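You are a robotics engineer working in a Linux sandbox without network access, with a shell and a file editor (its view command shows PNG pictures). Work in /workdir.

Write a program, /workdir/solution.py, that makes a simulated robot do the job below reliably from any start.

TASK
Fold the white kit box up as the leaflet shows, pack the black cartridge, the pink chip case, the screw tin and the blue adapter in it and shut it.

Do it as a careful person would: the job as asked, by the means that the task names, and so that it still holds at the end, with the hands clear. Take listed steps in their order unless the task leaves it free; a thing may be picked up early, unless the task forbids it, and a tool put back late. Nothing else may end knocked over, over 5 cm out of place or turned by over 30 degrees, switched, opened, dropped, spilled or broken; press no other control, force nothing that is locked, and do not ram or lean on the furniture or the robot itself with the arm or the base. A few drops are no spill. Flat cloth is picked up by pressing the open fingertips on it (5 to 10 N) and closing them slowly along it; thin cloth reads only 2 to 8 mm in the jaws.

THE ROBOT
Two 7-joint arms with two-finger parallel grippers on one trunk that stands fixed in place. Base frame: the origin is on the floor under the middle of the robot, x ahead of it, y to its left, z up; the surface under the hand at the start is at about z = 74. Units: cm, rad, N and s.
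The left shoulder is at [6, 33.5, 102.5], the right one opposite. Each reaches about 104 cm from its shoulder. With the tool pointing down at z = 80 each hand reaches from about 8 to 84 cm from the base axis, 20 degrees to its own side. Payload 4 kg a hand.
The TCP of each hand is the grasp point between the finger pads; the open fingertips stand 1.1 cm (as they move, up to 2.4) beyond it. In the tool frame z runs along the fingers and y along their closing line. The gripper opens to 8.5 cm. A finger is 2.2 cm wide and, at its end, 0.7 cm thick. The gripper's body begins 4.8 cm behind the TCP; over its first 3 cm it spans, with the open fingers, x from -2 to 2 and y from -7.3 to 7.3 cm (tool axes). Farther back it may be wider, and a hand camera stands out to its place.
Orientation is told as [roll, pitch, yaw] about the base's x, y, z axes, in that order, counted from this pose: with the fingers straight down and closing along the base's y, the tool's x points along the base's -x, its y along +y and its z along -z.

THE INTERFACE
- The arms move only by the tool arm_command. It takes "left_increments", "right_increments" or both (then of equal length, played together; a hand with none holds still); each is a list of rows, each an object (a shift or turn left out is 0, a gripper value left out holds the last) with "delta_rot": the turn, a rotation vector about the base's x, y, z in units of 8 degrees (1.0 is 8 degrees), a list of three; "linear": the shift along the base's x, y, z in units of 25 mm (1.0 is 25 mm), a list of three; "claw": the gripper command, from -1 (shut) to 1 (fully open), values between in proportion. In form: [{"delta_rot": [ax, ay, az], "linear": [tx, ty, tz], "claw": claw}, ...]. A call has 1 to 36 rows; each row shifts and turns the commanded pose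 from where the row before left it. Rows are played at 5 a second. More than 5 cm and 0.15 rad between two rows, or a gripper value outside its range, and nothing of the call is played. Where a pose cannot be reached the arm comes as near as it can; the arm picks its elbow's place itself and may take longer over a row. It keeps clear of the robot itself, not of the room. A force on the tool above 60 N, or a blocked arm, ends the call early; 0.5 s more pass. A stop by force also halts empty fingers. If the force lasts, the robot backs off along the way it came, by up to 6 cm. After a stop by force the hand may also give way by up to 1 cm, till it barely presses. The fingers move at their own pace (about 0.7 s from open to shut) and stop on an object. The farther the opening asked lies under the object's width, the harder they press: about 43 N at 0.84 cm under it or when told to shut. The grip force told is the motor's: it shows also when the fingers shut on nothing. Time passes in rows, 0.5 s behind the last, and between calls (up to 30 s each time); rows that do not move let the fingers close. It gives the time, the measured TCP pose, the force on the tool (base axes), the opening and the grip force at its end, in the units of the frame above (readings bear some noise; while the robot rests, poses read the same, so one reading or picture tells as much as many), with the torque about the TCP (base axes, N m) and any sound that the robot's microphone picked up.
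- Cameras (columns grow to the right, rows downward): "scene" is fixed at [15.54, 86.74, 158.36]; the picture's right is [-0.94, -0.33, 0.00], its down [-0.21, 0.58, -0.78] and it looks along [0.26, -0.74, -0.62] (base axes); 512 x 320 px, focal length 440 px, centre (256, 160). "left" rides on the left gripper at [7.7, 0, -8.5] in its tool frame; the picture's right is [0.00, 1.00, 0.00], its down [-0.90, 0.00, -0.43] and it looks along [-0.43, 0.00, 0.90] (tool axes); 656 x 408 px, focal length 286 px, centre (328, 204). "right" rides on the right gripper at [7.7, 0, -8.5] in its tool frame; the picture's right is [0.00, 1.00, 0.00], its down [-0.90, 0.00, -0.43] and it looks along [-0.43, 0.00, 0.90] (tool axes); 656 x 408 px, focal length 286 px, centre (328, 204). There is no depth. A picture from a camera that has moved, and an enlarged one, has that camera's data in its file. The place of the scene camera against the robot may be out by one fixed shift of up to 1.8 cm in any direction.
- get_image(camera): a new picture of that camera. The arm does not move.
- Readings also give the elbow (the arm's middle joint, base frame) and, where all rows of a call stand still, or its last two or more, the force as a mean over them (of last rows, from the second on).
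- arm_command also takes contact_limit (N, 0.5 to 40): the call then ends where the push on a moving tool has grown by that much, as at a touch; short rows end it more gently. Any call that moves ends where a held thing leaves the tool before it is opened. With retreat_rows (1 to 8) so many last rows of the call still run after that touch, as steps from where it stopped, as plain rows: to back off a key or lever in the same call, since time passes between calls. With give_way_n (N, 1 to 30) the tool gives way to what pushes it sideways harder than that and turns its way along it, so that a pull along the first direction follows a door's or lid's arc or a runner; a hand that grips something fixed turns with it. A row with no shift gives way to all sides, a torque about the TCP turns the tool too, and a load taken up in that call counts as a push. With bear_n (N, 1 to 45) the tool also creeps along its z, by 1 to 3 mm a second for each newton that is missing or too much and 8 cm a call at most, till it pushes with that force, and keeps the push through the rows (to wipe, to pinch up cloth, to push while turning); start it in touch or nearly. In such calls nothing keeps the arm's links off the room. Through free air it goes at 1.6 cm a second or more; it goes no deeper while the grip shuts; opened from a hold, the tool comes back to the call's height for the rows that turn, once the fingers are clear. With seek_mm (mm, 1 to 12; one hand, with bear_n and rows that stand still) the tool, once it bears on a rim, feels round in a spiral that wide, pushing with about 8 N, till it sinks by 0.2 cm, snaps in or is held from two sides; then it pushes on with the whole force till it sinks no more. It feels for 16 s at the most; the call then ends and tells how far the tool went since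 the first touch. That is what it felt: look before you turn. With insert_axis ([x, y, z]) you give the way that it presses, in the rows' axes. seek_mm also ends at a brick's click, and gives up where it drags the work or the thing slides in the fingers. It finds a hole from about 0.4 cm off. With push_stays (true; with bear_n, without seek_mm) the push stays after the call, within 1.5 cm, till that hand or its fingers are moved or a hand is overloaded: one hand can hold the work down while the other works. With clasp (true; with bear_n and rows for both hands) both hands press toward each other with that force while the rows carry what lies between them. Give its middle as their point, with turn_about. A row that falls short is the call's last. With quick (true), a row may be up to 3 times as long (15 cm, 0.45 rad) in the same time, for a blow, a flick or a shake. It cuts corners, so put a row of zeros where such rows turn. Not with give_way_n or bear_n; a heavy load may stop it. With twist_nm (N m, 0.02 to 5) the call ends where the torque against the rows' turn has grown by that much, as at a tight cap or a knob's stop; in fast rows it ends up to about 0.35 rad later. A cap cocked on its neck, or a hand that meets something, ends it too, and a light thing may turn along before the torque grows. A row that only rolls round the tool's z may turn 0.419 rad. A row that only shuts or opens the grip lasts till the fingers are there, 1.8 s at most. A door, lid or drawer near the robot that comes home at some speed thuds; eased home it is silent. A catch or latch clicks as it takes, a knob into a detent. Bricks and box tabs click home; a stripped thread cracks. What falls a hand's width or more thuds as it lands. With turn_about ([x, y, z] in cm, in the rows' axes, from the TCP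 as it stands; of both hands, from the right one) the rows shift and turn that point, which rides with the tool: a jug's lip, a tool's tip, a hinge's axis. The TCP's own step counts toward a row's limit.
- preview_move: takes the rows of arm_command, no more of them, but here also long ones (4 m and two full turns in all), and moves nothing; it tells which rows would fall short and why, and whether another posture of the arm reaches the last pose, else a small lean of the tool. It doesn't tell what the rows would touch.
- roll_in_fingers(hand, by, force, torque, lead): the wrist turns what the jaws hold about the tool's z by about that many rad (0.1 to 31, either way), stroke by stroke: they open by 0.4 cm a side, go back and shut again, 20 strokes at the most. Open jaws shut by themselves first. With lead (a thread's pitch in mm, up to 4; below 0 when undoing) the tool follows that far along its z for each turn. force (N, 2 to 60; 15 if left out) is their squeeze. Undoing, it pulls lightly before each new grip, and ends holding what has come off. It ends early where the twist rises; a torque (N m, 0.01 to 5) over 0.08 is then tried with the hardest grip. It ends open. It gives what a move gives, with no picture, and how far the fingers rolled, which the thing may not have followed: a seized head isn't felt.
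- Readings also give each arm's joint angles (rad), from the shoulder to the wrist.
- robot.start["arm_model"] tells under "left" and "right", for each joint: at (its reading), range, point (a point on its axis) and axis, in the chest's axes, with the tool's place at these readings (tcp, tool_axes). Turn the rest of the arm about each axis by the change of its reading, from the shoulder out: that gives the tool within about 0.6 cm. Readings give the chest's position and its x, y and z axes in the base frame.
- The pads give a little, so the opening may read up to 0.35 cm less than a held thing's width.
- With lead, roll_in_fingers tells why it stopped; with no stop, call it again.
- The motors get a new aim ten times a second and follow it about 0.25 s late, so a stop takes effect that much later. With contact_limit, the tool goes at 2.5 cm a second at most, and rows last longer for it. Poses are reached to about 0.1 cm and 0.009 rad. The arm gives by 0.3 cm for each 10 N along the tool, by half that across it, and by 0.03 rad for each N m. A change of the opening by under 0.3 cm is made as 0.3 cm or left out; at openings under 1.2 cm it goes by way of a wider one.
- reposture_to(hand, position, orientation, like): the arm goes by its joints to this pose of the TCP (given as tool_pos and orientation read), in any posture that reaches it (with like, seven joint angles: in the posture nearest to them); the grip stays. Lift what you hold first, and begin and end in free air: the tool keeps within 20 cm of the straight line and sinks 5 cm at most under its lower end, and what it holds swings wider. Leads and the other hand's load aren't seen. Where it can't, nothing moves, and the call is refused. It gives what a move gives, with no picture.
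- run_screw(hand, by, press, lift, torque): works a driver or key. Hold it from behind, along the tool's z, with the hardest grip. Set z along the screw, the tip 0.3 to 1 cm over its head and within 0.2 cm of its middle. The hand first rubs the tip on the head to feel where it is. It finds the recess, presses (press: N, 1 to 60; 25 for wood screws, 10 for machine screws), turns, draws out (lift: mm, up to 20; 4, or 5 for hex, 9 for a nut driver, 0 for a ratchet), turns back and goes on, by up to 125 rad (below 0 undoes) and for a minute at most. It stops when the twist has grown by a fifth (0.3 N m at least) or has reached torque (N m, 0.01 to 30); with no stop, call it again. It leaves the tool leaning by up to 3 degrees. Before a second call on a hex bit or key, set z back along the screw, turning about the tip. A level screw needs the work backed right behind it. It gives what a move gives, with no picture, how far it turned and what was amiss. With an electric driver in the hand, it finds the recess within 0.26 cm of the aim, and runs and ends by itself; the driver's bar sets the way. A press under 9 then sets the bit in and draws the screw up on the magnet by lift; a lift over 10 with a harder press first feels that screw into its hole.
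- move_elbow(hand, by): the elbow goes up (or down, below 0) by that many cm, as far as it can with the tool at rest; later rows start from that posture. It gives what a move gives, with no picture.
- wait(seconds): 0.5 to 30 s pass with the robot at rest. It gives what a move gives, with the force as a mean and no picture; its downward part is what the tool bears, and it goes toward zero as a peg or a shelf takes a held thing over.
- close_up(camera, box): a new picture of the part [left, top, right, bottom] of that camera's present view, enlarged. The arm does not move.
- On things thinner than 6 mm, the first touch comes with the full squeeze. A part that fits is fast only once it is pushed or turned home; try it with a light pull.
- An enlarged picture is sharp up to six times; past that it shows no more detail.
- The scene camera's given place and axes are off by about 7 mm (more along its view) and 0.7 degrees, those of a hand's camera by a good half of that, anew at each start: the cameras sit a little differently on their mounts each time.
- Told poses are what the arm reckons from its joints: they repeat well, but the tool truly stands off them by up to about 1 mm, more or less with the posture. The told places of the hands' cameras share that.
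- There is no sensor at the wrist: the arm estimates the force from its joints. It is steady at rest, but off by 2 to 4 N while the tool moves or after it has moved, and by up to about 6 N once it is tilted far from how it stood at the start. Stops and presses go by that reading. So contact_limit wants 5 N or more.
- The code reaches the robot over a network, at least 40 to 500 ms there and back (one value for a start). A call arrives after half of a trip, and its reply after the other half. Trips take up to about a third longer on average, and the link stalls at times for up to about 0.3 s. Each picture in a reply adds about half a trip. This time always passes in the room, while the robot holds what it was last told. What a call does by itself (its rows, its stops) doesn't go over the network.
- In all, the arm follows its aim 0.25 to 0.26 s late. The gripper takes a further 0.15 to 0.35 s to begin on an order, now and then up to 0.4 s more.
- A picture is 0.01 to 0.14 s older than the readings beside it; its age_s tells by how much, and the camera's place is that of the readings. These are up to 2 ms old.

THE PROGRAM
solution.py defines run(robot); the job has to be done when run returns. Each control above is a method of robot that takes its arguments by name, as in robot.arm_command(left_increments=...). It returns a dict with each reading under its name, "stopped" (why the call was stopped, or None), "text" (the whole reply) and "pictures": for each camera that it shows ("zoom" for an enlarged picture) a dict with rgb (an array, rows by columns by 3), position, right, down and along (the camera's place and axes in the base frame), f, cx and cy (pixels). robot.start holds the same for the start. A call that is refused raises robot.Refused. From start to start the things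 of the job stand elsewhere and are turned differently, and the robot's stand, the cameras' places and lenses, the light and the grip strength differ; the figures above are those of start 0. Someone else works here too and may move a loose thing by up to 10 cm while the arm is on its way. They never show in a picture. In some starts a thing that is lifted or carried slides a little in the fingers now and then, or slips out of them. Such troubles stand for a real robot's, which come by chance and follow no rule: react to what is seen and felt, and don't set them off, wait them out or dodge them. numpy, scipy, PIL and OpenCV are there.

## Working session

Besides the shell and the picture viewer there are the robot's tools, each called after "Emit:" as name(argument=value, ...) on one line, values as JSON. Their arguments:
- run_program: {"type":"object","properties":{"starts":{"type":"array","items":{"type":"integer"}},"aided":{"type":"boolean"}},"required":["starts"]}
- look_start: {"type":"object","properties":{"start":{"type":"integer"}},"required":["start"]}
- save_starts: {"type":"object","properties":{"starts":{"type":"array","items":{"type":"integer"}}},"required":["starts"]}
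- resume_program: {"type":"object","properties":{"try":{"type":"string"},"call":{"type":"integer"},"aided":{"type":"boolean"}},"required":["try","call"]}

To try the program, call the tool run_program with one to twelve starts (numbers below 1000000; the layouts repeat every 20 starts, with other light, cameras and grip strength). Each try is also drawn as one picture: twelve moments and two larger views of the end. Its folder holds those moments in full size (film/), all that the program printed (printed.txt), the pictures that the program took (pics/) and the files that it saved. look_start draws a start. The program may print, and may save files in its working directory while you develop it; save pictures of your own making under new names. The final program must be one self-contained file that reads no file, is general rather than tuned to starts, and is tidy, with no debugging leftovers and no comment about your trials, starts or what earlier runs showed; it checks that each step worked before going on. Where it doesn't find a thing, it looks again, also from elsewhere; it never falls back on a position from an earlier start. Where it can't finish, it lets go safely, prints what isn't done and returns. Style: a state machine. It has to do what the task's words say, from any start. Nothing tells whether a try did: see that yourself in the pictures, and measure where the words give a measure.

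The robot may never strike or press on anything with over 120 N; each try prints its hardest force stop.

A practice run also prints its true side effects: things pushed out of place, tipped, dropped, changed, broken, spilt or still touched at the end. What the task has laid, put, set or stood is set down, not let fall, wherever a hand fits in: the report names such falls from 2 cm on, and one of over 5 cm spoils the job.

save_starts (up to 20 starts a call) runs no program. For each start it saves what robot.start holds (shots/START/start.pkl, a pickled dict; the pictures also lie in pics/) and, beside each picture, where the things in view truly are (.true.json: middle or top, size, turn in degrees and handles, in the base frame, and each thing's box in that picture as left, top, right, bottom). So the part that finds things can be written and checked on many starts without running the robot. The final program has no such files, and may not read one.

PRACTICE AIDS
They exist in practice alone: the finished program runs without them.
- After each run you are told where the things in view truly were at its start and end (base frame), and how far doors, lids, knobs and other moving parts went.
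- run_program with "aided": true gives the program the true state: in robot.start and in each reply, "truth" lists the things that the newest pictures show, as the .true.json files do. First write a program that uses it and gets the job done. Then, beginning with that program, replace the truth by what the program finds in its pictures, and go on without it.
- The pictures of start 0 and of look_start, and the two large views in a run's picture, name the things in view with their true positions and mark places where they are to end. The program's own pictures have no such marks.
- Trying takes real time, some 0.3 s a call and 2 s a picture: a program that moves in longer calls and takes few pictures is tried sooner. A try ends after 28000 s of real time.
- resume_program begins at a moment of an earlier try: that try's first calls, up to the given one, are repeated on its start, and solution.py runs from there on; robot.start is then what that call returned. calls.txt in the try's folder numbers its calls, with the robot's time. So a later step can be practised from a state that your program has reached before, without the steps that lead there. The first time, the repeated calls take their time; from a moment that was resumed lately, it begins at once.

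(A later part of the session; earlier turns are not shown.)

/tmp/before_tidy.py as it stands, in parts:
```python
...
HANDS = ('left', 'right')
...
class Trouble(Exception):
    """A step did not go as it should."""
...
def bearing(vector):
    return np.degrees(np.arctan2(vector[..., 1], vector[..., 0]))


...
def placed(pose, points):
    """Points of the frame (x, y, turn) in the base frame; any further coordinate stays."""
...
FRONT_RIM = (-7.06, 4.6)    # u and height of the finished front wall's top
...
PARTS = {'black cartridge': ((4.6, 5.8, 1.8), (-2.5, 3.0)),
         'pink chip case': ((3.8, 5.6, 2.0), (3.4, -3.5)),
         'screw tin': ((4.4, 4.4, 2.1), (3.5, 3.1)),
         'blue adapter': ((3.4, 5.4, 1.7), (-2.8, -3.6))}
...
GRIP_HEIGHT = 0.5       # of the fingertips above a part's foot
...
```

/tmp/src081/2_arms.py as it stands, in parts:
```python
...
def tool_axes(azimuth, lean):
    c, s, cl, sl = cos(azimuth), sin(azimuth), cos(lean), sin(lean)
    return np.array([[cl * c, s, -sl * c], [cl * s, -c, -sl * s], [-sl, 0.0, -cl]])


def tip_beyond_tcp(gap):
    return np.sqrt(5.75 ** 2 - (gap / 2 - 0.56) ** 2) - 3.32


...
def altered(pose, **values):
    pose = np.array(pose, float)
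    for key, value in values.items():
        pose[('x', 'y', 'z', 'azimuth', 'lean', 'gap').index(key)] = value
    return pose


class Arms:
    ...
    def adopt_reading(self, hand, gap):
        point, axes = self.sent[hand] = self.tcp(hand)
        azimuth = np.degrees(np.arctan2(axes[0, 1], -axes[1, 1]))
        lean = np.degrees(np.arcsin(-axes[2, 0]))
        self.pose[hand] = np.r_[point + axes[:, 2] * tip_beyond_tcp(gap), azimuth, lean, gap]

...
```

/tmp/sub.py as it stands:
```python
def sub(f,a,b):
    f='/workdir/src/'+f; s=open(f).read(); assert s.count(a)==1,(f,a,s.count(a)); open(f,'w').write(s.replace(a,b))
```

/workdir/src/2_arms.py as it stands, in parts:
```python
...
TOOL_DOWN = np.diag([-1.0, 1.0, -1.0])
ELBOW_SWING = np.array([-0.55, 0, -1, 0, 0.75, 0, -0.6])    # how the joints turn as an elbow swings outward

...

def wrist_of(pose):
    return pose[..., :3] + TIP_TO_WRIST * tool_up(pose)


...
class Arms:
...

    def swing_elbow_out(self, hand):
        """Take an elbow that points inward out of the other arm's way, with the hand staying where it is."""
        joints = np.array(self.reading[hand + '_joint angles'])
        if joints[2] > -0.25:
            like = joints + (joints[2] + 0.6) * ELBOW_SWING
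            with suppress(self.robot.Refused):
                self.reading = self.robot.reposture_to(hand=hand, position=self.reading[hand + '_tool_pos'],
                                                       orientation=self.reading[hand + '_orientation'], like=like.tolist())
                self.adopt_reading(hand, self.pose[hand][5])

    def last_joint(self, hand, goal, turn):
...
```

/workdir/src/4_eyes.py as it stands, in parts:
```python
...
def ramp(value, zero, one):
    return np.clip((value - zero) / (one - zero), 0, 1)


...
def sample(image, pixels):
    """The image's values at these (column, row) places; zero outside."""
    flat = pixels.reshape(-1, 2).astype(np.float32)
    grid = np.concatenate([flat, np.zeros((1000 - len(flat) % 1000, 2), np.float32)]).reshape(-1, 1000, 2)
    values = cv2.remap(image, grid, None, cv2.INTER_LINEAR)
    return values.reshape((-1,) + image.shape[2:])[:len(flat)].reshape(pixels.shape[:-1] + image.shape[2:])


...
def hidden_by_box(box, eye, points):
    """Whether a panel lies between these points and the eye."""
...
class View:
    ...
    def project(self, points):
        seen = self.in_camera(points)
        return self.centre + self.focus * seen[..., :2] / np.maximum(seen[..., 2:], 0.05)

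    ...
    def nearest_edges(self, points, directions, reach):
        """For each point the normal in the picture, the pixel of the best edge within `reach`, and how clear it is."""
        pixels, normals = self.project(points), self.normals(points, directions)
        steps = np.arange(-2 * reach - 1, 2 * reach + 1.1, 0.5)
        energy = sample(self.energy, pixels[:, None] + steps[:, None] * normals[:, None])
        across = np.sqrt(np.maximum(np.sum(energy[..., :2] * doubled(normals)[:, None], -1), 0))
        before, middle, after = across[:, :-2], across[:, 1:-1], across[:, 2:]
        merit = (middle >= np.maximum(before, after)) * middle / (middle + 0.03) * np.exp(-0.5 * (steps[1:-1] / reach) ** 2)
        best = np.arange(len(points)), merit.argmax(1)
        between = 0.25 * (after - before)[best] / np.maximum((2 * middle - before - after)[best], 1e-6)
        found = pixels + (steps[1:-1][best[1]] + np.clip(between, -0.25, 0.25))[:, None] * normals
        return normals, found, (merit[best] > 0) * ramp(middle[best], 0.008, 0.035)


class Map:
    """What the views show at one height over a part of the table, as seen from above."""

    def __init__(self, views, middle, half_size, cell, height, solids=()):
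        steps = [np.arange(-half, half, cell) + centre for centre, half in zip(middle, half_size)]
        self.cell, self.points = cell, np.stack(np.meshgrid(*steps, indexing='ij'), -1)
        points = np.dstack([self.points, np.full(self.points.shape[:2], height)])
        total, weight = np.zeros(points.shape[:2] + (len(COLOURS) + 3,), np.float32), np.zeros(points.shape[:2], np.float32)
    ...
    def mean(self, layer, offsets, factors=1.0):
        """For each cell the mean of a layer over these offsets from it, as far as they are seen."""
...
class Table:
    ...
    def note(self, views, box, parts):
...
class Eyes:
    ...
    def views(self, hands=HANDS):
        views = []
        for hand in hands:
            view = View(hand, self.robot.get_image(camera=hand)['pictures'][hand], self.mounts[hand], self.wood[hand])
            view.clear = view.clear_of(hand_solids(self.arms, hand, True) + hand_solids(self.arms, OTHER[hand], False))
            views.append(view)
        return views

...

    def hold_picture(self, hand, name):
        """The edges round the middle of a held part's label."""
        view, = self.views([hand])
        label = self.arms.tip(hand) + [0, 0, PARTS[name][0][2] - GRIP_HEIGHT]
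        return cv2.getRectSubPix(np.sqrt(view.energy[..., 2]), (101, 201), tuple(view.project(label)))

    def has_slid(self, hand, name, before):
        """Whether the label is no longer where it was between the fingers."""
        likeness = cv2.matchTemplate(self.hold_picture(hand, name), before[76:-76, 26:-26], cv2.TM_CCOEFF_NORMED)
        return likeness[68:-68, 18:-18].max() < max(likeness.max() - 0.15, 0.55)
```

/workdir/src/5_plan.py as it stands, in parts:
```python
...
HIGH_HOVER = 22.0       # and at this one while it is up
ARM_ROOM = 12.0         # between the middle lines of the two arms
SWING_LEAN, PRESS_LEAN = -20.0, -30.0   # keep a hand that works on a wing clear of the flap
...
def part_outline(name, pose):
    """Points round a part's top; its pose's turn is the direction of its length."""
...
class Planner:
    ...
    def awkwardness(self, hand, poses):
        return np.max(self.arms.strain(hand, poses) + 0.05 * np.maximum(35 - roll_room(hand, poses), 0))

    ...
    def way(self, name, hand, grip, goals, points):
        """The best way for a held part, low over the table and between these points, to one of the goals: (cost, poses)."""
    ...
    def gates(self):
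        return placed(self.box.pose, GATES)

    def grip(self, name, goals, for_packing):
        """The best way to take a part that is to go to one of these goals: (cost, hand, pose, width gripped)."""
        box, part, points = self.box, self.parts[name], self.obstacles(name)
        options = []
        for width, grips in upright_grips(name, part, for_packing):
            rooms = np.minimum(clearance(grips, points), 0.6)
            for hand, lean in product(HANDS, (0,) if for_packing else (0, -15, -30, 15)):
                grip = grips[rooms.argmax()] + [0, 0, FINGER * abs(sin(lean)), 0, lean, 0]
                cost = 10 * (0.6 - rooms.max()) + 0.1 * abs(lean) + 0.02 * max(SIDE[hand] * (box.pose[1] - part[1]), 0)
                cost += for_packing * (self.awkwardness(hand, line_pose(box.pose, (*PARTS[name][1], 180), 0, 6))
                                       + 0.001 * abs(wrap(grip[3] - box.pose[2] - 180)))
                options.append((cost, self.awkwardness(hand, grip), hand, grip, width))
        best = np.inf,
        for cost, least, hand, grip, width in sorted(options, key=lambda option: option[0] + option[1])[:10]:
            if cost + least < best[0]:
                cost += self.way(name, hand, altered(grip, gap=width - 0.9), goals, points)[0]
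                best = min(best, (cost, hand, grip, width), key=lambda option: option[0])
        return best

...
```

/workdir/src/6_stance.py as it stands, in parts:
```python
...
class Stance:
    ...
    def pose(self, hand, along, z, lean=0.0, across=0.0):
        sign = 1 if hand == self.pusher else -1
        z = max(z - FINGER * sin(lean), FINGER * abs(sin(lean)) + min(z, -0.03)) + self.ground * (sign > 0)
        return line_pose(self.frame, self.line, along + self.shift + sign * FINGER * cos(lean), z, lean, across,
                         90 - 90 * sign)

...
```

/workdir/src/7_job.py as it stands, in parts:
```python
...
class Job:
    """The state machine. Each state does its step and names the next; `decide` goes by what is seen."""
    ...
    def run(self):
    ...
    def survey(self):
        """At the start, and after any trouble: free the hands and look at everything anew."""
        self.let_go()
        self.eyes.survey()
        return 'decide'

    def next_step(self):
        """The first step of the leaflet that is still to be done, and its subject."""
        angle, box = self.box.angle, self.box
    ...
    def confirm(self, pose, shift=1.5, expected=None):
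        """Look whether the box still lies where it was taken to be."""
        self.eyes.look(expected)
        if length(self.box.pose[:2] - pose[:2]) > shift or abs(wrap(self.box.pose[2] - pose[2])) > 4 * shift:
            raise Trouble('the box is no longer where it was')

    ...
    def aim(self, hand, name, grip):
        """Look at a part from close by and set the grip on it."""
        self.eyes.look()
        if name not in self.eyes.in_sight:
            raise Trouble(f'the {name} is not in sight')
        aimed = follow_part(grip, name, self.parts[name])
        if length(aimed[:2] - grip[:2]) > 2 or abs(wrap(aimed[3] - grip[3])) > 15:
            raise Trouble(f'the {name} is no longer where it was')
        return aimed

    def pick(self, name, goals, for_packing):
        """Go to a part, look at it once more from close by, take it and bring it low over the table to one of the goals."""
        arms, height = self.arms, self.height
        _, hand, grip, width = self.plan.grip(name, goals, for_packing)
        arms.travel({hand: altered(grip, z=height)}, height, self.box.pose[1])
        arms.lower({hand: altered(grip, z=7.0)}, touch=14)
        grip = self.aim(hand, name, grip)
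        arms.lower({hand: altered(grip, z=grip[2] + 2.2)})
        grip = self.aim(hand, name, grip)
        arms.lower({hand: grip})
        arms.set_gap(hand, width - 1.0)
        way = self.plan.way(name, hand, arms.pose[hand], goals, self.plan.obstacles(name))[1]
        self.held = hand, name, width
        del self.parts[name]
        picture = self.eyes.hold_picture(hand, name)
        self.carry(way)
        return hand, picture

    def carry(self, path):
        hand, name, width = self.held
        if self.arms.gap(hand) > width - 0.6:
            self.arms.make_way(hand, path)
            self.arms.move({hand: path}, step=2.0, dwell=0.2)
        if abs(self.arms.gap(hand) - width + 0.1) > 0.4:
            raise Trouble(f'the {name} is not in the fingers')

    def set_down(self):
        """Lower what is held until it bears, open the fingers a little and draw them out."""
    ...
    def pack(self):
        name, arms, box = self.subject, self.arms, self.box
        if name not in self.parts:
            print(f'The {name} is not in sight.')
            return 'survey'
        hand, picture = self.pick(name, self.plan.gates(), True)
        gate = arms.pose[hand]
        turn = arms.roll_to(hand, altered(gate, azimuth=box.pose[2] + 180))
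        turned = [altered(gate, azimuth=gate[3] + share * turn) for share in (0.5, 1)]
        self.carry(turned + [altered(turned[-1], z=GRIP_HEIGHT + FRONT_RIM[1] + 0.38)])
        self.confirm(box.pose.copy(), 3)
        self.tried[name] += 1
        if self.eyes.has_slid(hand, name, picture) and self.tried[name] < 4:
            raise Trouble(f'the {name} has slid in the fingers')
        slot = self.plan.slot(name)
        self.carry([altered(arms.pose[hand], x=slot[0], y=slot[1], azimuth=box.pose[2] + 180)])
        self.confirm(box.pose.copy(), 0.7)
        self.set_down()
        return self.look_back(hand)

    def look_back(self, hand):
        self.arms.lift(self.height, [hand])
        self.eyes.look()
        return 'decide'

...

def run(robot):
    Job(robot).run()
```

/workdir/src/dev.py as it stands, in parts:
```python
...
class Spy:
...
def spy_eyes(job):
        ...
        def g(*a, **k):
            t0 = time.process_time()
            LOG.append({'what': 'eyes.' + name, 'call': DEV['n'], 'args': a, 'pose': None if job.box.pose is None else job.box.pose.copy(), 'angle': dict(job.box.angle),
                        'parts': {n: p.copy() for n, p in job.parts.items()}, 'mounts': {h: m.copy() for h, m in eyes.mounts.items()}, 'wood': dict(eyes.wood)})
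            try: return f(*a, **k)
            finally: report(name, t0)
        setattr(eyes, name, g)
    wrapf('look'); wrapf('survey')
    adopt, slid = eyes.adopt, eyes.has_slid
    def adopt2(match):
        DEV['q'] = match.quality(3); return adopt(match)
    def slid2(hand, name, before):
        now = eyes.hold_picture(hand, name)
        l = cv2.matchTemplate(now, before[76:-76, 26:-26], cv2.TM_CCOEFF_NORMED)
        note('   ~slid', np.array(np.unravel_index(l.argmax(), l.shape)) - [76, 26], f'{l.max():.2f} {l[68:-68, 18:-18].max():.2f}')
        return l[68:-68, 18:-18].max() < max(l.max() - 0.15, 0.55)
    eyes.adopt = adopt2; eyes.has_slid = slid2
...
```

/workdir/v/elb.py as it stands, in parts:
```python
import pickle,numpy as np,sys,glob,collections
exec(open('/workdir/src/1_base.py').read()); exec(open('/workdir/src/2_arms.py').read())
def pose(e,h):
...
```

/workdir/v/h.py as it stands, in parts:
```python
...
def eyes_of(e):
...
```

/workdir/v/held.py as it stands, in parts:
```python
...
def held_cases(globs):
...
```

```bash
cd /workdir; cp -r src keep/src089; python3 - <<'E'
exec(open('/tmp/sub.py').read())
# --- shoulder
sub('2_arms.py','''    def swing_elbow_out(self, hand):
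        """Take an elbow that points inward out of the other arm's way, with the hand staying where it is."""
        joints = np.array(self.reading[hand + '_joint angles'])
        if joints[2] > -0.25:
            like = joints + (joints[2] + 0.6) * ELBOW_SWING
            with suppress(self.robot.Refused):
                self.reading = self.robot.reposture_to(hand=hand, position=self.reading[hand + '_tool_pos'],
                                                       orientation=self.reading[hand + '_orientation'], like=like.tolist())
                self.adopt_reading(hand, self.pose[hand][5])
''','''    def reposture(self, hand, joints):
        """Bring an arm into the posture nearest to these joint angles, with its hand ending where it is."""
        with suppress(self.robot.Refused):
            self.reading = self.robot.reposture_to(hand=hand, position=self.reading[hand + '_tool_pos'],
                                                   orientation=self.reading[hand + '_orientation'], like=joints.tolist())
            self.adopt_reading(hand, self.pose[hand][5])

    def swing_elbow_out(self, hand):
        """Take an elbow that points inward out of the other arm's way."""
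        joints = np.array(self.reading[hand + '_joint angles'])
        if joints[2] > -0.25:
            self.reposture(hand, joints + (joints[2] + 0.6) * ELBOW_SWING)

    def turn_shoulder_forward(self, hand):
        """Turn round a shoulder that is bent over backward, which leaves its first joint too little room."""
        joints = np.array(self.reading[hand + '_joint angles'])
        if joints[1] < 0 and abs(joints[0]) > np.pi / 2:
            self.reposture(hand, np.r_[USUAL_SHOULDER, joints[3:]])
''')
sub('2_arms.py','''ELBOW_SWING =''','''CAMERA = np.array([7.7, 0.0, -8.5])                         # in the tool's frame
USUAL_SHOULDER = (-0.4, 0.55, -1.0)                         # the first three joints
ELBOW_SWING =''')
sub('2_arms.py','''def wrist_of(pose):''','''def camera_of(pose):
    return pose[:3] + tool_axes(pose[3], pose[4]) @ (CAMERA - [0, 0, tip_beyond_tcp(pose[5])])


def wrist_of(pose):''')
sub('7_job.py','''        self.eyes.survey()
        return 'decide'
''','''        self.eyes.survey()
        for hand in HANDS:
            self.arms.turn_shoulder_forward(hand)
        return 'decide'
''')
# --- sag
s=open('src/4_eyes.py').read(); i=s.index('    def hold_picture(')
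s=s[:i]+'''    def sag(self, name, gripped):
        """How far a held part has slid down in the fingers since this view of it; the most if it is not recognised."""
        view, = self.views([gripped.hand])
        sags, pattern = np.arange(0, 1.25, 0.1), gripped.held_top(name, 0, 0)
        likeness = [cv2.matchTemplate(view.held_top(name, sag, 1.2), pattern, cv2.TM_CCOEFF_NORMED).max() for sag in sags]
        return sags[np.argmax(likeness) if max(likeness) > 0.5 else -1]
'''
open('src/4_eyes.py','w').write(s)
sub('4_eyes.py','''        return normals, found, (merit[best] > 0) * ramp(middle[best], 0.008, 0.035)
''','''        return normals, found, (merit[best] > 0) * ramp(middle[best], 0.008, 0.035)

    def held_top(self, name, sag, margin):
        """The edges on a held part's top as seen from above, if it hangs `sag` lower than it was gripped."""
        width, _, height = PARTS[name][0]
        level = self.eye[2] + CAMERA[2] - tip_beyond_tcp(width) - GRIP_HEIGHT + height - sag
        along, across = (np.arange(-half, half, 0.05) for half in (1.7 + margin, width / 2 - 0.25 + margin / 6))
        grid = np.dstack(np.meshgrid(CAMERA[0] + along, across, level))
        return sample(np.sqrt(self.energy[..., 2]), self.project(placed([*self.eye[:2], bearing(self.axes[2])], grid)))
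''')
sub('7_job.py','''        picture = self.eyes.hold_picture(hand, name)
        self.carry(way)
        return hand, picture
''','''        gripped, = self.eyes.views([hand])
        self.carry(way)
        return hand, gripped
''')
sub('7_job.py','''        hand, picture = self.pick(name, self.plan.gates(), True)''','''        hand, gripped = self.pick(name, self.plan.gates(), True)''')
sub('7_job.py','''        self.carry(turned + [altered(turned[-1], z=GRIP_HEIGHT + FRONT_RIM[1] + 0.38)])
        self.confirm(box.pose.copy(), 3)
        self.tried[name] += 1
        if self.eyes.has_slid(hand, name, picture) and self.tried[name] < 4:
            raise Trouble(f'the {name} has slid in the fingers')
        slot = self.plan.slot(name)
        self.carry([altered(arms.pose[hand], x=slot[0], y=slot[1], azimuth=box.pose[2] + 180)])
        self.confirm(box.pose.copy(), 0.7)
        self.set_down()
        return self.look_back(hand)
''','''        self.carry(turned + [altered(turned[-1], z=LOOKING_HEIGHT)])
        self.confirm(box.pose.copy(), 3)
        sag = self.eyes.sag(name, gripped)
        self.tried[name] += 1
        if sag > 0.75 and self.tried[name] < 4:
            raise Trouble(f'the {name} has slid in the fingers')
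        self.carry_in(sag)
        self.set_down()
        return self.look_back(hand)

    def carry_in(self, sag):
        """Take the held part over the wall to its place; back again if the box is then not where it was."""
        (hand, name, _), pose = self.held, self.box.pose.copy()
        outside, slot = altered(self.arms.pose[hand], z=CROSSING_HEIGHT + sag), self.plan.slot(name)
        self.carry([outside, altered(outside, x=slot[0], y=slot[1], azimuth=pose[2] + 180)])
        try:
            self.confirm(pose, 0.7)
        except Trouble:
            self.carry([outside])
            raise
''')
sub('5_plan.py','''ARM_ROOM =''','''LOOKING_HEIGHT = 5.45   # a held part waits at this height outside the box
CROSSING_HEIGHT = 6.2   # and goes over the wall at this one
ARM_ROOM =''')
# --- hidden
sub('5_plan.py','''    def grip(self, name, goals, for_packing):''','''    def hidden(self, name, pose):
        """Whether the box hides a part from the camera of a hand in this pose."""
        return hidden_by_box(self.box, camera_of(pose), part_outline(name, self.parts[name])).mean() > 0.1

    def grip(self, name, goals, for_packing):''')
sub('5_plan.py','''                options.append((cost, self.awkwardness(hand, grip), hand, grip, width))''','''                cost += 2 * self.hidden(name, altered(grip, z=grip[2] + 2.2))
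                options.append((cost, self.awkwardness(hand, grip), hand, grip, width))''')
sub('7_job.py','''        if name not in self.eyes.in_sight:
            raise Trouble(f'the {name} is not in sight')
        aimed''','''        if name not in self.eyes.in_sight and not self.plan.hidden(name, self.arms.pose[hand]):
            raise Trouble(f'the {name} is not in sight')
        aimed''')
s=open('src/dev.py').read(); i=s.index('    def slid2('); j=s.index('def run(robot)')
s=s[:i]+'''    def slid2(name, before):
        g = slid(name, before); note(f'   ~sag {g:.1f}'); return g
    eyes.adopt = adopt2; eyes.sag = slid2
'''+s[j:]
s=s.replace('eyes.adopt, eyes.has_slid','eyes.adopt, eyes.sag'); open('src/dev.py','w').write(s)
E
V=0 ./build dev; cat > /tmp/t3.py <<'E'
exec(open('/workdir/v/held.py').read())
first=None
for c in held_cases(['089_start72','089_start113','089_start111','081_start77']):
    t=c['truth']; eyes,(v,)=eyes_of(c['e']); name=c['name']; bottom=t['centre'][2]-74-PARTS[name][0][2]/2
    if c['z']<3.2 and bottom<0.15: first=(v,c['z']-bottom); continue
    eyes.views=lambda h:[v]; t0=time.time(); s=eyes.sag(name,first[0])
    print(c['run'],c['call'],name[:5],'%.2f %.1f'%(c['z']-bottom-first[1],s),'%.2fs'%(time.time()-t0),end=' | ')
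E
python3 /tmp/t3.py
```

```text
081_start77 270 black -0.02 0.1 0.02s | 081_start77 272 black -0.02 0.1 0.03s | 081_start77 274 black 0.02 0.1 0.02s | 081_start77 294 pink  0.98 1.2 0.02s | 081_start77 296 pink  0.98 1.2 0.02s | 081_start77 299 pink  0.89 1.2 0.02s | 089_start111 275 black 0.22 0.3 0.02s | 089_start111 277 black 0.22 0.3 0.02s | 089_start111 279 black 0.38 0.2 0.02s | 089_start111 299 pink  0.00 0.0 0.02s | 089_start111 301 pink  0.00 0.0 0.02s | 089_start111 304 pink  -0.05 0.0 0.02s | 089_start111 324 screw 0.07 0.0 0.02s | 089_start111 326 screw 0.07 0.0 0.02s | 089_start111 328 screw 0.08 0.0 0.02s | 089_start111 348 blue  -0.04 0.1 0.01s | 089_start111 350 blue  0.06 0.1 0.02s | 089_start111 352 blue  0.01 0.1 0.02s | 089_start113 480 black 0.54 0.6 0.02s | 089_start113 482 black 0.54 0.6 0.02s | 089_start113 484 black 0.55 0.6 0.02s | 089_start72 324 black 0.02 0.0 0.02s | 089_start72 326 black 0.02 0.0 0.02s | 089_start72 328 black -0.04 0.0 0.02s | 089_start72 348 pink  0.02 0.0 0.02s | 089_start72 350 pink  0.02 0.0 0.02s | 089_start72 352 pink  -0.06 0.0 0.02s | 089_start72 391 screw 1.13 1.0 0.02s | 089_start72 392 screw 1.13 1.0 0.02s | 089_start72 396 screw 1.16 1.0 0.02s | 089_start72 437 screw -0.03 0.0 0.02s | 089_start72 439 screw -0.03 0.0 0.02s | 089_start72 441 screw -0.04 0.0 0.02s | 089_start72 462 blue  -0.08 0.0 0.01s | 089_start72 463 blue  -0.08 0.0 0.02s | 089_start72 466 blue  0.37 0.7 0.02s | 089_start72 537 blue  -0.06 0.0 0.02s | 089_start72 539 blue  -0.06 0.0 0.02s | 089_start72 541 blue  -0.03 0.0 0.02s | 
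```

```bash
cd /workdir; cat > /tmp/high.py <<'E'
_carry = Job.carry
def _high(self, path):
    now = self.arms.pose[self.held[0]]
    _carry(self, [altered(now, z=8.0)] + [altered(p, z=8.0) for p in path])
Job.carry = _high
E
V=0 ./build dev /tmp/high.py
```

```text
(no output)
```

Emit:
run_program(starts=[95,106,113,1039], aided=true)

```text
start 95: the program ran to its end; ended at 985 s after 427 calls; force stops 0; side effects: none; picture: runs/090_start95/film.png
truly, at the start (base frame, cm): white kit box middle [41.4, -2.5, 74.1], turned -65.0 degrees; black cartridge middle [56.7, 21.7, 74.9], turned 87.0 degrees; white kit box inside top [41.6, -2.5, 74.3], turned -65.0 degrees; pink chip case middle [45.4, 21.3, 75.0], turned 178.0 degrees; screw tin middle [41.1, -25.1, 75.0], turned -144.0 degrees; blue adapter middle [57.4, -20.8, 74.8], turned -18.0 degrees; white kit box right side middle [45.9, -12.4, 74.1], turned to 0.0 degrees (shut 90.0, open 0.0); white kit box right back ear middle [54.6, -8.4, 74.1], turned to 0.0 degrees (shut 90.0, open 0.0); white kit box right front ear middle [37.0, -16.4, 74.1], turned to -0.0 degrees (shut 90.0, open 0.0); joystick cover middle [49.5, -43.0, 76.3], turned -88.0 degrees; white kit box left back ear middle [45.5, 11.3, 74.1], turned to 0.0 degrees (shut 90.0, open 0.0); white kit box right lid wing middle [62.7, -3.5, 74.1], turned to 0.0 degrees (shut 90.0, open 0.0); fire button middle [37.5, -39.5, 75.4], turned -90.0 degrees; white kit box back wall middle [50.1, 1.5, 74.1], turned to -0.0 degrees (shut 90.0, open 0.0); white kit box left side middle [36.9, 7.3, 74.1], turned to 0.0 degrees (shut 90.0, open 0.0); white kit box front wall middle [32.7, -6.5, 74.1], turned to -0.0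 degrees (shut 90.0, open 0.0)
truly, at the end (base frame, cm): white kit box inside top [49.2, -6.4, 74.3], turned -47.0 degrees; white kit box wall top middle [43.9, -11.4, 78.5], turned to 88.7 degrees (shut 90.0, open 0.0); white kit box front wall middle [43.7, -11.6, 76.3], turned to 89.3 degrees (shut 90.0, open 0.0); white kit box inner wall middle [44.2, -11.2, 76.4], turned to 90.4 degrees (shut 90.0, open 0.0); white kit box lid flap middle [44.5, -10.9, 76.3], turned to 88.1 degrees (shut 90.0, open 0.0); white kit box lid middle [49.5, -6.2, 78.2], turned to 92.0 degrees (shut 90.0, open 0.0); white kit box back wall middle [54.5, -1.4, 76.3], turned to 89.8 degrees (shut 90.0, open 0.0); white kit box left lid wing middle [43.8, -0.5, 76.6], turned to 95.5 degrees (shut 90.0, open 0.0); white kit box right lid wing middle [54.8, -12.1, 76.6], turned to 97.1 degrees (shut 90.0, open 0.0); white kit box left side middle [43.1, -0.2, 76.3], turned to 89.2 degrees (shut 90.0, open 0.0); white kit box right side middle [55.1, -12.8, 76.3], turned to 89.2 degrees (shut 90.0, open 0.0); fire button middle [37.5, -39.5, 75.4], turned -90.0 degrees; leaflet middle [90.8, -9.8, 87.3], turned -87.0 degrees; joystick cover middle [49.5, -43.0, 76.3], turned -88.0 degrees; fire button middle [37.5, -45.9, 75.4], turned -90.0 degrees
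truly, parts that move: white kit box right side turns from 90 (shut) to 0 (open) degrees: 0 at the start, 0 to 146 on the way, 89.2 at the end; white kit box right back ear turns from 90 (shut) to 0 (open) degrees: 0 at the start, -27.4 to 145.1 on the way, 89.5 at the end; white kit box right front ear turns from 90 (shut) to 0 (open) degrees: -0 at the start, -27.5 to 145.6 on the way, 89.5 at the end; white kit box left back ear turns from 90 (shut) to 0 (open) degrees: 0 at the start, -28.2 to 149.1 on the way, 89.5 at the end; white kit box right lid wing turns from 90 (shut) to 0 (open) degrees: 0 at the start, -0.4 to 168.1 on the way, 97.1 at the end; white kit box back wall turns from 90 (shut) to 0 (open) degrees: -0 at the start, -0.1 to 90.6 on the way, 89.8 at the end; white kit box left side turns from 90 (shut) to 0 (open) degrees: 0 at the start, 0 to 146.8 on the way, 89.2 at the end; white kit box front wall turns from 90 (shut) to 0 (open) degrees: -0 at the start, -0.1 to 90.7 on the way, 89.3 at the end
pack a part: a move was stopped (stopped in row 7 (left hand): the held thing left the tool; the commanded pose is now the measured one)
The box is folded, packed and shut.
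calls 427 clock 984.2

start 106: the program ran to its end; ended at 887 s after 375 calls; force stops 0; side effects: none; picture: runs/090_start106/film.png
truly, at the start (base frame, cm): white kit box middle [41.1, 6.1, 74.2], turned 16.0 degrees; black cartridge middle [61.6, 12.4, 74.9], turned 52.0 degrees; white kit box inside top [41.1, 6.3, 74.3], turned 16.0 degrees; pink chip case middle [57.3, 26.7, 75.0], turned 61.0 degrees; screw tin middle [68.5, -22.0, 75.0], turned -26.0 degrees; blue adapter middle [51.5, -30.3, 74.8], turned 10.0 degrees; white kit box inner wall middle [45.1, -7.8, 74.2], turned to 0.0 degrees (shut 90.0, open 0.0); white kit box wall top middle [44.4, -5.5, 74.2], turned to 0.0 degrees (shut 90.0, open 0.0); white kit box front wall middle [43.7, -3.1, 74.2], turned to -0.0 degrees (shut 90.0, open 0.0); white kit box right front ear middle [54.2, -0.4, 74.2], turned to -0.0 degrees (shut 90.0, open 0.0); white kit box right back ear middle [48.9, 18.2, 74.2], turned to 0.0 degrees (shut 90.0, open 0.0); white kit box right lid wing middle [45.4, 27.0, 74.1], turned to 0.0 degrees (shut 90.0, open 0.0); white kit box left front ear middle [33.4, -6.2, 74.2], turned to -0.0 degrees (shut 90.0, open 0.0); white kit box right side middle [51.5, 9.1, 74.2], turned to -0.0 degrees (shut 90.0, open 0.0); white kit box back wall middle [38.5, 15.3, 74.2], turned to -0.1 degrees (shut 90.0, open 0.0); white kit box lid middle [36.1, 24.0, 74.1], turned to 0.1 degrees (shut 90.0, open 0.0)
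truly, at the end (base frame, cm): white kit box inside top [41.1, 5.6, 74.3], turned -60.0 degrees; white kit box wall top middle [34.8, 2.0, 78.5], turned to 86.4 degrees (shut 90.0, open 0.0); white kit box inner wall middle [35.2, 2.2, 76.4], turned to 92.6 degrees (shut 90.0, open 0.0); white kit box front wall middle [34.6, 1.8, 76.3], turned to 89.3 degrees (shut 90.0, open 0.0); white kit box lid flap middle [35.5, 2.3, 76.3], turned to 88.2 degrees (shut 90.0, open 0.0); white kit box lid middle [41.4, 5.8, 78.2], turned to 92.0 degrees (shut 90.0, open 0.0); white kit box back wall middle [47.4, 9.3, 76.3], turned to 89.9 degrees (shut 90.0, open 0.0); white kit box right lid wing middle [45.3, -1.3, 76.6], turned to 94.6 degrees (shut 90.0, open 0.0); white kit box left lid wing middle [37.1, 12.7, 76.6], turned to 91.5 degrees (shut 90.0, open 0.0); white kit box right side middle [45.4, -1.9, 76.3], turned to 89.2 degrees (shut 90.0, open 0.0); white kit box left side middle [36.6, 13.1, 76.3], turned to 89.3 degrees (shut 90.0, open 0.0); leaflet middle [87.5, -10.3, 87.3], turned -84.0 degrees; blue rig board middle [63.3, 52.0, 75.1], turned -92.0 degrees
truly, parts that move: white kit box inner wall turns from 90 (shut) to 0 (open) degrees: 0 at the start, -0.3 to 104 on the way, 92.6 at the end; white kit box wall top turns from 90 (shut) to 0 (open) degrees: 0 at the start, 0 to 98.4 on the way, 86.4 at the end; white kit box front wall turns from 90 (shut) to 0 (open) degrees: -0 at the start, -0.1 to 90.7 on the way, 89.3 at the end; white kit box right front ear turns from 90 (shut) to 0 (open) degrees: -0 at the start, -18.4 to 145.5 on the way, 89.5 at the end; white kit box right back ear turns from 90 (shut) to 0 (open) degrees: 0 at the start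, -18.3 to 146.1 on the way, 89.5 at the end; white kit box right lid wing turns from 90 (shut) to 0 (open) degrees: 0 at the start, 0 to 164.3 on the way, 94.6 at the end; white kit box left front ear turns from 90 (shut) to 0 (open) degrees: -0 at the start, -22.9 to 147.4 on the way, 89.5 at the end; white kit box right side turns from 90 (shut) to 0 (open) degrees: -0 at the start, -0 to 142.7 on the way, 89.2 at the end
The box is folded, packed and shut.
calls 375 clock 886.4

start 113: the program ran to its end; ended at 967 s after 420 calls; force stops 0; side effects: none; picture: runs/090_start113/film.png
truly, at the start (base frame, cm): white kit box middle [49.2, -6.2, 74.2], turned -99.0 degrees; black cartridge middle [55.7, 14.3, 74.9], turned 17.0 degrees; white kit box inside top [49.4, -6.2, 74.3], turned -99.0 degrees; pink chip case middle [72.9, 12.9, 75.0], turned -172.0 degrees; screw tin middle [36.5, -34.1, 75.0], turned 98.0 degrees; blue adapter middle [48.4, -27.1, 74.8], turned -58.0 degrees; fire button middle [37.5, -44.5, 75.4], turned -90.0 degrees; joystick cover middle [49.5, -48.0, 76.3], turned -88.0 degrees; white kit box left front ear middle [41.4, 6.1, 74.2], turned to -0.0 degrees (shut 90.0, open 0.0); white kit box left side middle [51.0, 4.5, 74.2], turned to -0.0 degrees (shut 90.0, open 0.0); white kit box right side middle [47.5, -16.8, 74.2], turned to -0.0 degrees (shut 90.0, open 0.0); white kit box front wall middle [39.8, -4.6, 74.2], turned to -0.0 degrees (shut 90.0, open 0.0); fire button middle [37.5, -50.9, 75.4], turned -90.0 degrees; white kit box wall top middle [37.3, -4.2, 74.2], turned to 0.0 degrees (shut 90.0, open 0.0); white kit box right front ear middle [37.8, -15.2, 74.2], turned to -0.0 degrees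 (shut 90.0, open 0.0); white kit box inner wall middle [34.9, -3.8, 74.2], turned to 0.0 degrees (shut 90.0, open 0.0)
truly, at the end (base frame, cm): white kit box inside top [43.7, -2.4, 74.3], turned -122.0 degrees; white kit box wall top middle [37.5, 1.4, 78.5], turned to 87.0 degrees (shut 90.0, open 0.0); white kit box lid flap middle [38.1, 1.0, 76.5], turned to 89.0 degrees (shut 90.0, open 0.0); white kit box front wall middle [37.2, 1.5, 76.3], turned to 89.3 degrees (shut 90.0, open 0.0); white kit box inner wall middle [37.8, 1.2, 76.4], turned to 92.1 degrees (shut 90.0, open 0.0); white kit box lid middle [44.0, -2.6, 78.3], turned to 91.1 degrees (shut 90.0, open 0.0); white kit box back wall middle [49.9, -6.2, 76.3], turned to 89.9 degrees (shut 90.0, open 0.0); white kit box right lid wing middle [39.5, -9.4, 76.7], turned to 92.2 degrees (shut 90.0, open 0.0); white kit box left lid wing middle [48.0, 4.4, 76.7], turned to 93.8 degrees (shut 90.0, open 0.0); white kit box right side middle [39.0, -9.7, 76.3], turned to 89.1 degrees (shut 90.0, open 0.0); white kit box left side middle [48.1, 5.1, 76.3], turned to 89.1 degrees (shut 90.0, open 0.0); leaflet middle [89.3, -8.7, 87.3], turned -85.0 degrees; joystick cover middle [49.5, -48.0, 76.3], turned -88.0 degrees; fire button middle [37.5, -44.5, 75.4], turned -90.0 degrees
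truly, parts that move: white kit box left front ear turns from 90 (shut) to 0 (open) degrees: -0 at the start, -26.2 to 144.7 on the way, 89.5 at the end; white kit box left side turns from 90 (shut) to 0 (open) degrees: -0 at the start, -0 to 145.5 on the way, 89.1 at the end; white kit box right side turns from 90 (shut) to 0 (open) degrees: -0 at the start, -0 to 146.7 on the way, 89.1 at the end; white kit box front wall turns from 90 (shut) to 0 (open) degrees: -0 at the start, -0 to 90.7 on the way, 89.3 at the end; white kit box wall top turns from 90 (shut) to 0 (open) degrees: 0 at the start, 0 to 98.4 on the way, 87 at the end; white kit box right front ear turns from 90 (shut) to 0 (open) degrees: -0 at the start, -27.9 to 146.5 on the way, 89.5 at the end; white kit box inner wall turns from 90 (shut) to 0 (open) degrees: 0 at the start, 0 to 103 on the way, 92.1 at the end; white kit box right back ear turns from 90 (shut) to 0 (open) degrees: 0 at the start, -27.9 to 147.4 on the way, 89.5 at the end
pack a part: the screw tin is not in sight
pack a part: a move was stopped (stopped in row 16 (right hand): the held thing left the tool; the commanded pose is now the measured one)
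The box is folded, packed and shut.
calls 420 clock 966.9

start 1039: the program ran to its end; ended at 882 s after 360 calls; force stops 5, the hardest at 62 N; side effects: none; picture: runs/090_start1039/film.png
truly, at the start (base frame, cm): white kit box middle [39.9, -13.1, 74.1], turned -98.0 degrees; black cartridge middle [59.0, 5.6, 74.9], turned -141.0 degrees; white kit box inside top [40.1, -13.1, 74.3], turned -98.0 degrees; pink chip case middle [50.0, 11.2, 75.0], turned 54.0 degrees; screw tin middle [32.8, -34.4, 75.0], turned 178.0 degrees; blue adapter middle [50.9, -36.3, 74.8], turned -17.0 degrees; white kit box left side middle [41.5, -2.4, 74.1], turned to 0.0 degrees (shut 90.0, open 0.0); white kit box left back ear middle [50.9, -3.8, 74.1], turned to 0.0 degrees (shut 90.0, open 0.0); white kit box left front ear middle [31.8, -1.0, 74.1], turned to -0.0 degrees (shut 90.0, open 0.0); white kit box right back ear middle [47.8, -25.1, 74.1], turned to 0.0 degrees (shut 90.0, open 0.0); white kit box right side middle [38.4, -23.8, 74.1], turned to 0.0 degrees (shut 90.0, open 0.0); white kit box left lid wing middle [60.1, -6.1, 74.1], turned to 0.0 degrees (shut 90.0, open 0.0); joystick cover middle [44.5, -53.0, 76.3], turned -88.0 degrees; fire button middle [32.5, -49.5, 75.4], turned -90.0 degrees; white kit box right lid wing middle [57.2, -25.5, 74.1], turned to 0.0 degrees (shut 90.0, open 0.0); white kit box back wall middle [49.4, -14.4, 74.1], turned to -0.0 degrees (shut 90.0, open 0.0)
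truly, at the end (base frame, cm): white kit box middle [33.7, -16.7, 74.1], turned -115.0 degrees; black cartridge middle [59.0, 5.6, 74.9], turned -141.0 degrees; white kit box inside top [33.9, -16.8, 74.3], turned -115.0 degrees; pink chip case middle [50.0, 11.2, 75.0], turned 54.0 degrees; screw tin middle [62.7, -40.7, 75.0], turned 178.0 degrees; blue adapter middle [51.5, -40.5, 74.8], turned -30.0 degrees; white kit box left lid wing middle [55.0, -15.7, 74.3], turned to 0.0 degrees (shut 90.0, open 0.0); white kit box lid middle [50.7, -24.5, 74.3], turned to -0.8 degrees (shut 90.0, open 0.0); white kit box lid flap middle [58.5, -28.1, 74.3], turned to -0.6 degrees (shut 90.0, open 0.0); white kit box left back ear middle [44.9, -10.4, 76.8], turned to 79.5 degrees (shut 90.0, open 0.0); white kit box back wall middle [42.4, -20.7, 74.2], turned to 1.1 degrees (shut 90.0, open 0.0); nylon spacer middle [51.1, 36.7, 74.7], turned -90.0 degrees; white kit box right lid wing middle [46.8, -33.5, 74.3], turned to 1.4 degrees (shut 90.0, open 0.0); white kit box right back ear middle [36.2, -29.3, 76.8], turned to 80.2 degrees (shut 90.0, open 0.0); leaflet middle [82.2, -10.9, 87.3], turned -83.0 degrees; nylon spacer middle [50.7, 41.0, 74.7], turned -90.0 degrees
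truly, parts that move: white kit box left side turns from 90 (shut) to 0 (open) degrees: 0 at the start, 0 to 145.9 on the way, 8.6 at the end; white kit box left back ear turns from 90 (shut) to 0 (open) degrees: 0 at the start, -27.1 to 145.1 on the way, 79.5 at the end; white kit box left front ear turns from 90 (shut) to 0 (open) degrees: -0 at the start, -27.1 to 169.3 on the way, 87.9 at the end; white kit box right back ear turns from 90 (shut) to 0 (open) degrees: 0 at the start, -25.3 to 146.3 on the way, 80.2 at the end; white kit box right side turns from 90 (shut) to 0 (open) degrees: 0 at the start, 0 to 145.2 on the way, 8.5 at the end; white kit box left lid wing turns from 90 (shut) to 0 (open) degrees: 0 at the start, 0 to 0 on the way, 0 at the end; white kit box right lid wing turns from 90 (shut) to 0 (open) degrees: 0 at the start, 0 to 1.4 on the way, 1.4 at the end; white kit box back wall turns from 90 (shut) to 0 (open) degrees: -0 at the start, -0.2 to 3.8 on the way, 1.1 at the end
roll the front wall: a move was stopped (stopped in row 7 (left hand): the force on the tool passed its limit at 62 N (the readings are from after the stop); the commanded pose is now the measured one)
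fold a side: a move was stopped (stopped in row 12 (right hand): the force on the tool passed its limit at 60 N (the readings are from after the stop); the commanded pose is now the measured one)
fold a side: a move was stopped (stopped in row 4 (right hand): the force on the tool passed its limit at 60 N (the readings are from after the stop); the commanded pose is now the measured one)
fold a side: a move was stopped (stopped in row 4 (right hand): the force on the tool passed its limit at 60 N (the readings are from after the stop); the commanded pose is now the measured one)
slide the box: the box is not seen where it should be
fold a side: a move was stopped (stopped in row 7 (right hand): the force on the tool passed its limit at 60 N (the readings are from after the stop); the commanded pose is now the measured one)
Not done: gave up at 'fold a side'. The next step would be to fold a side; not packed: black cartridge, pink chip case, screw tin, blue adapter; the lid is not shut.
calls 360 clock 881.8
```

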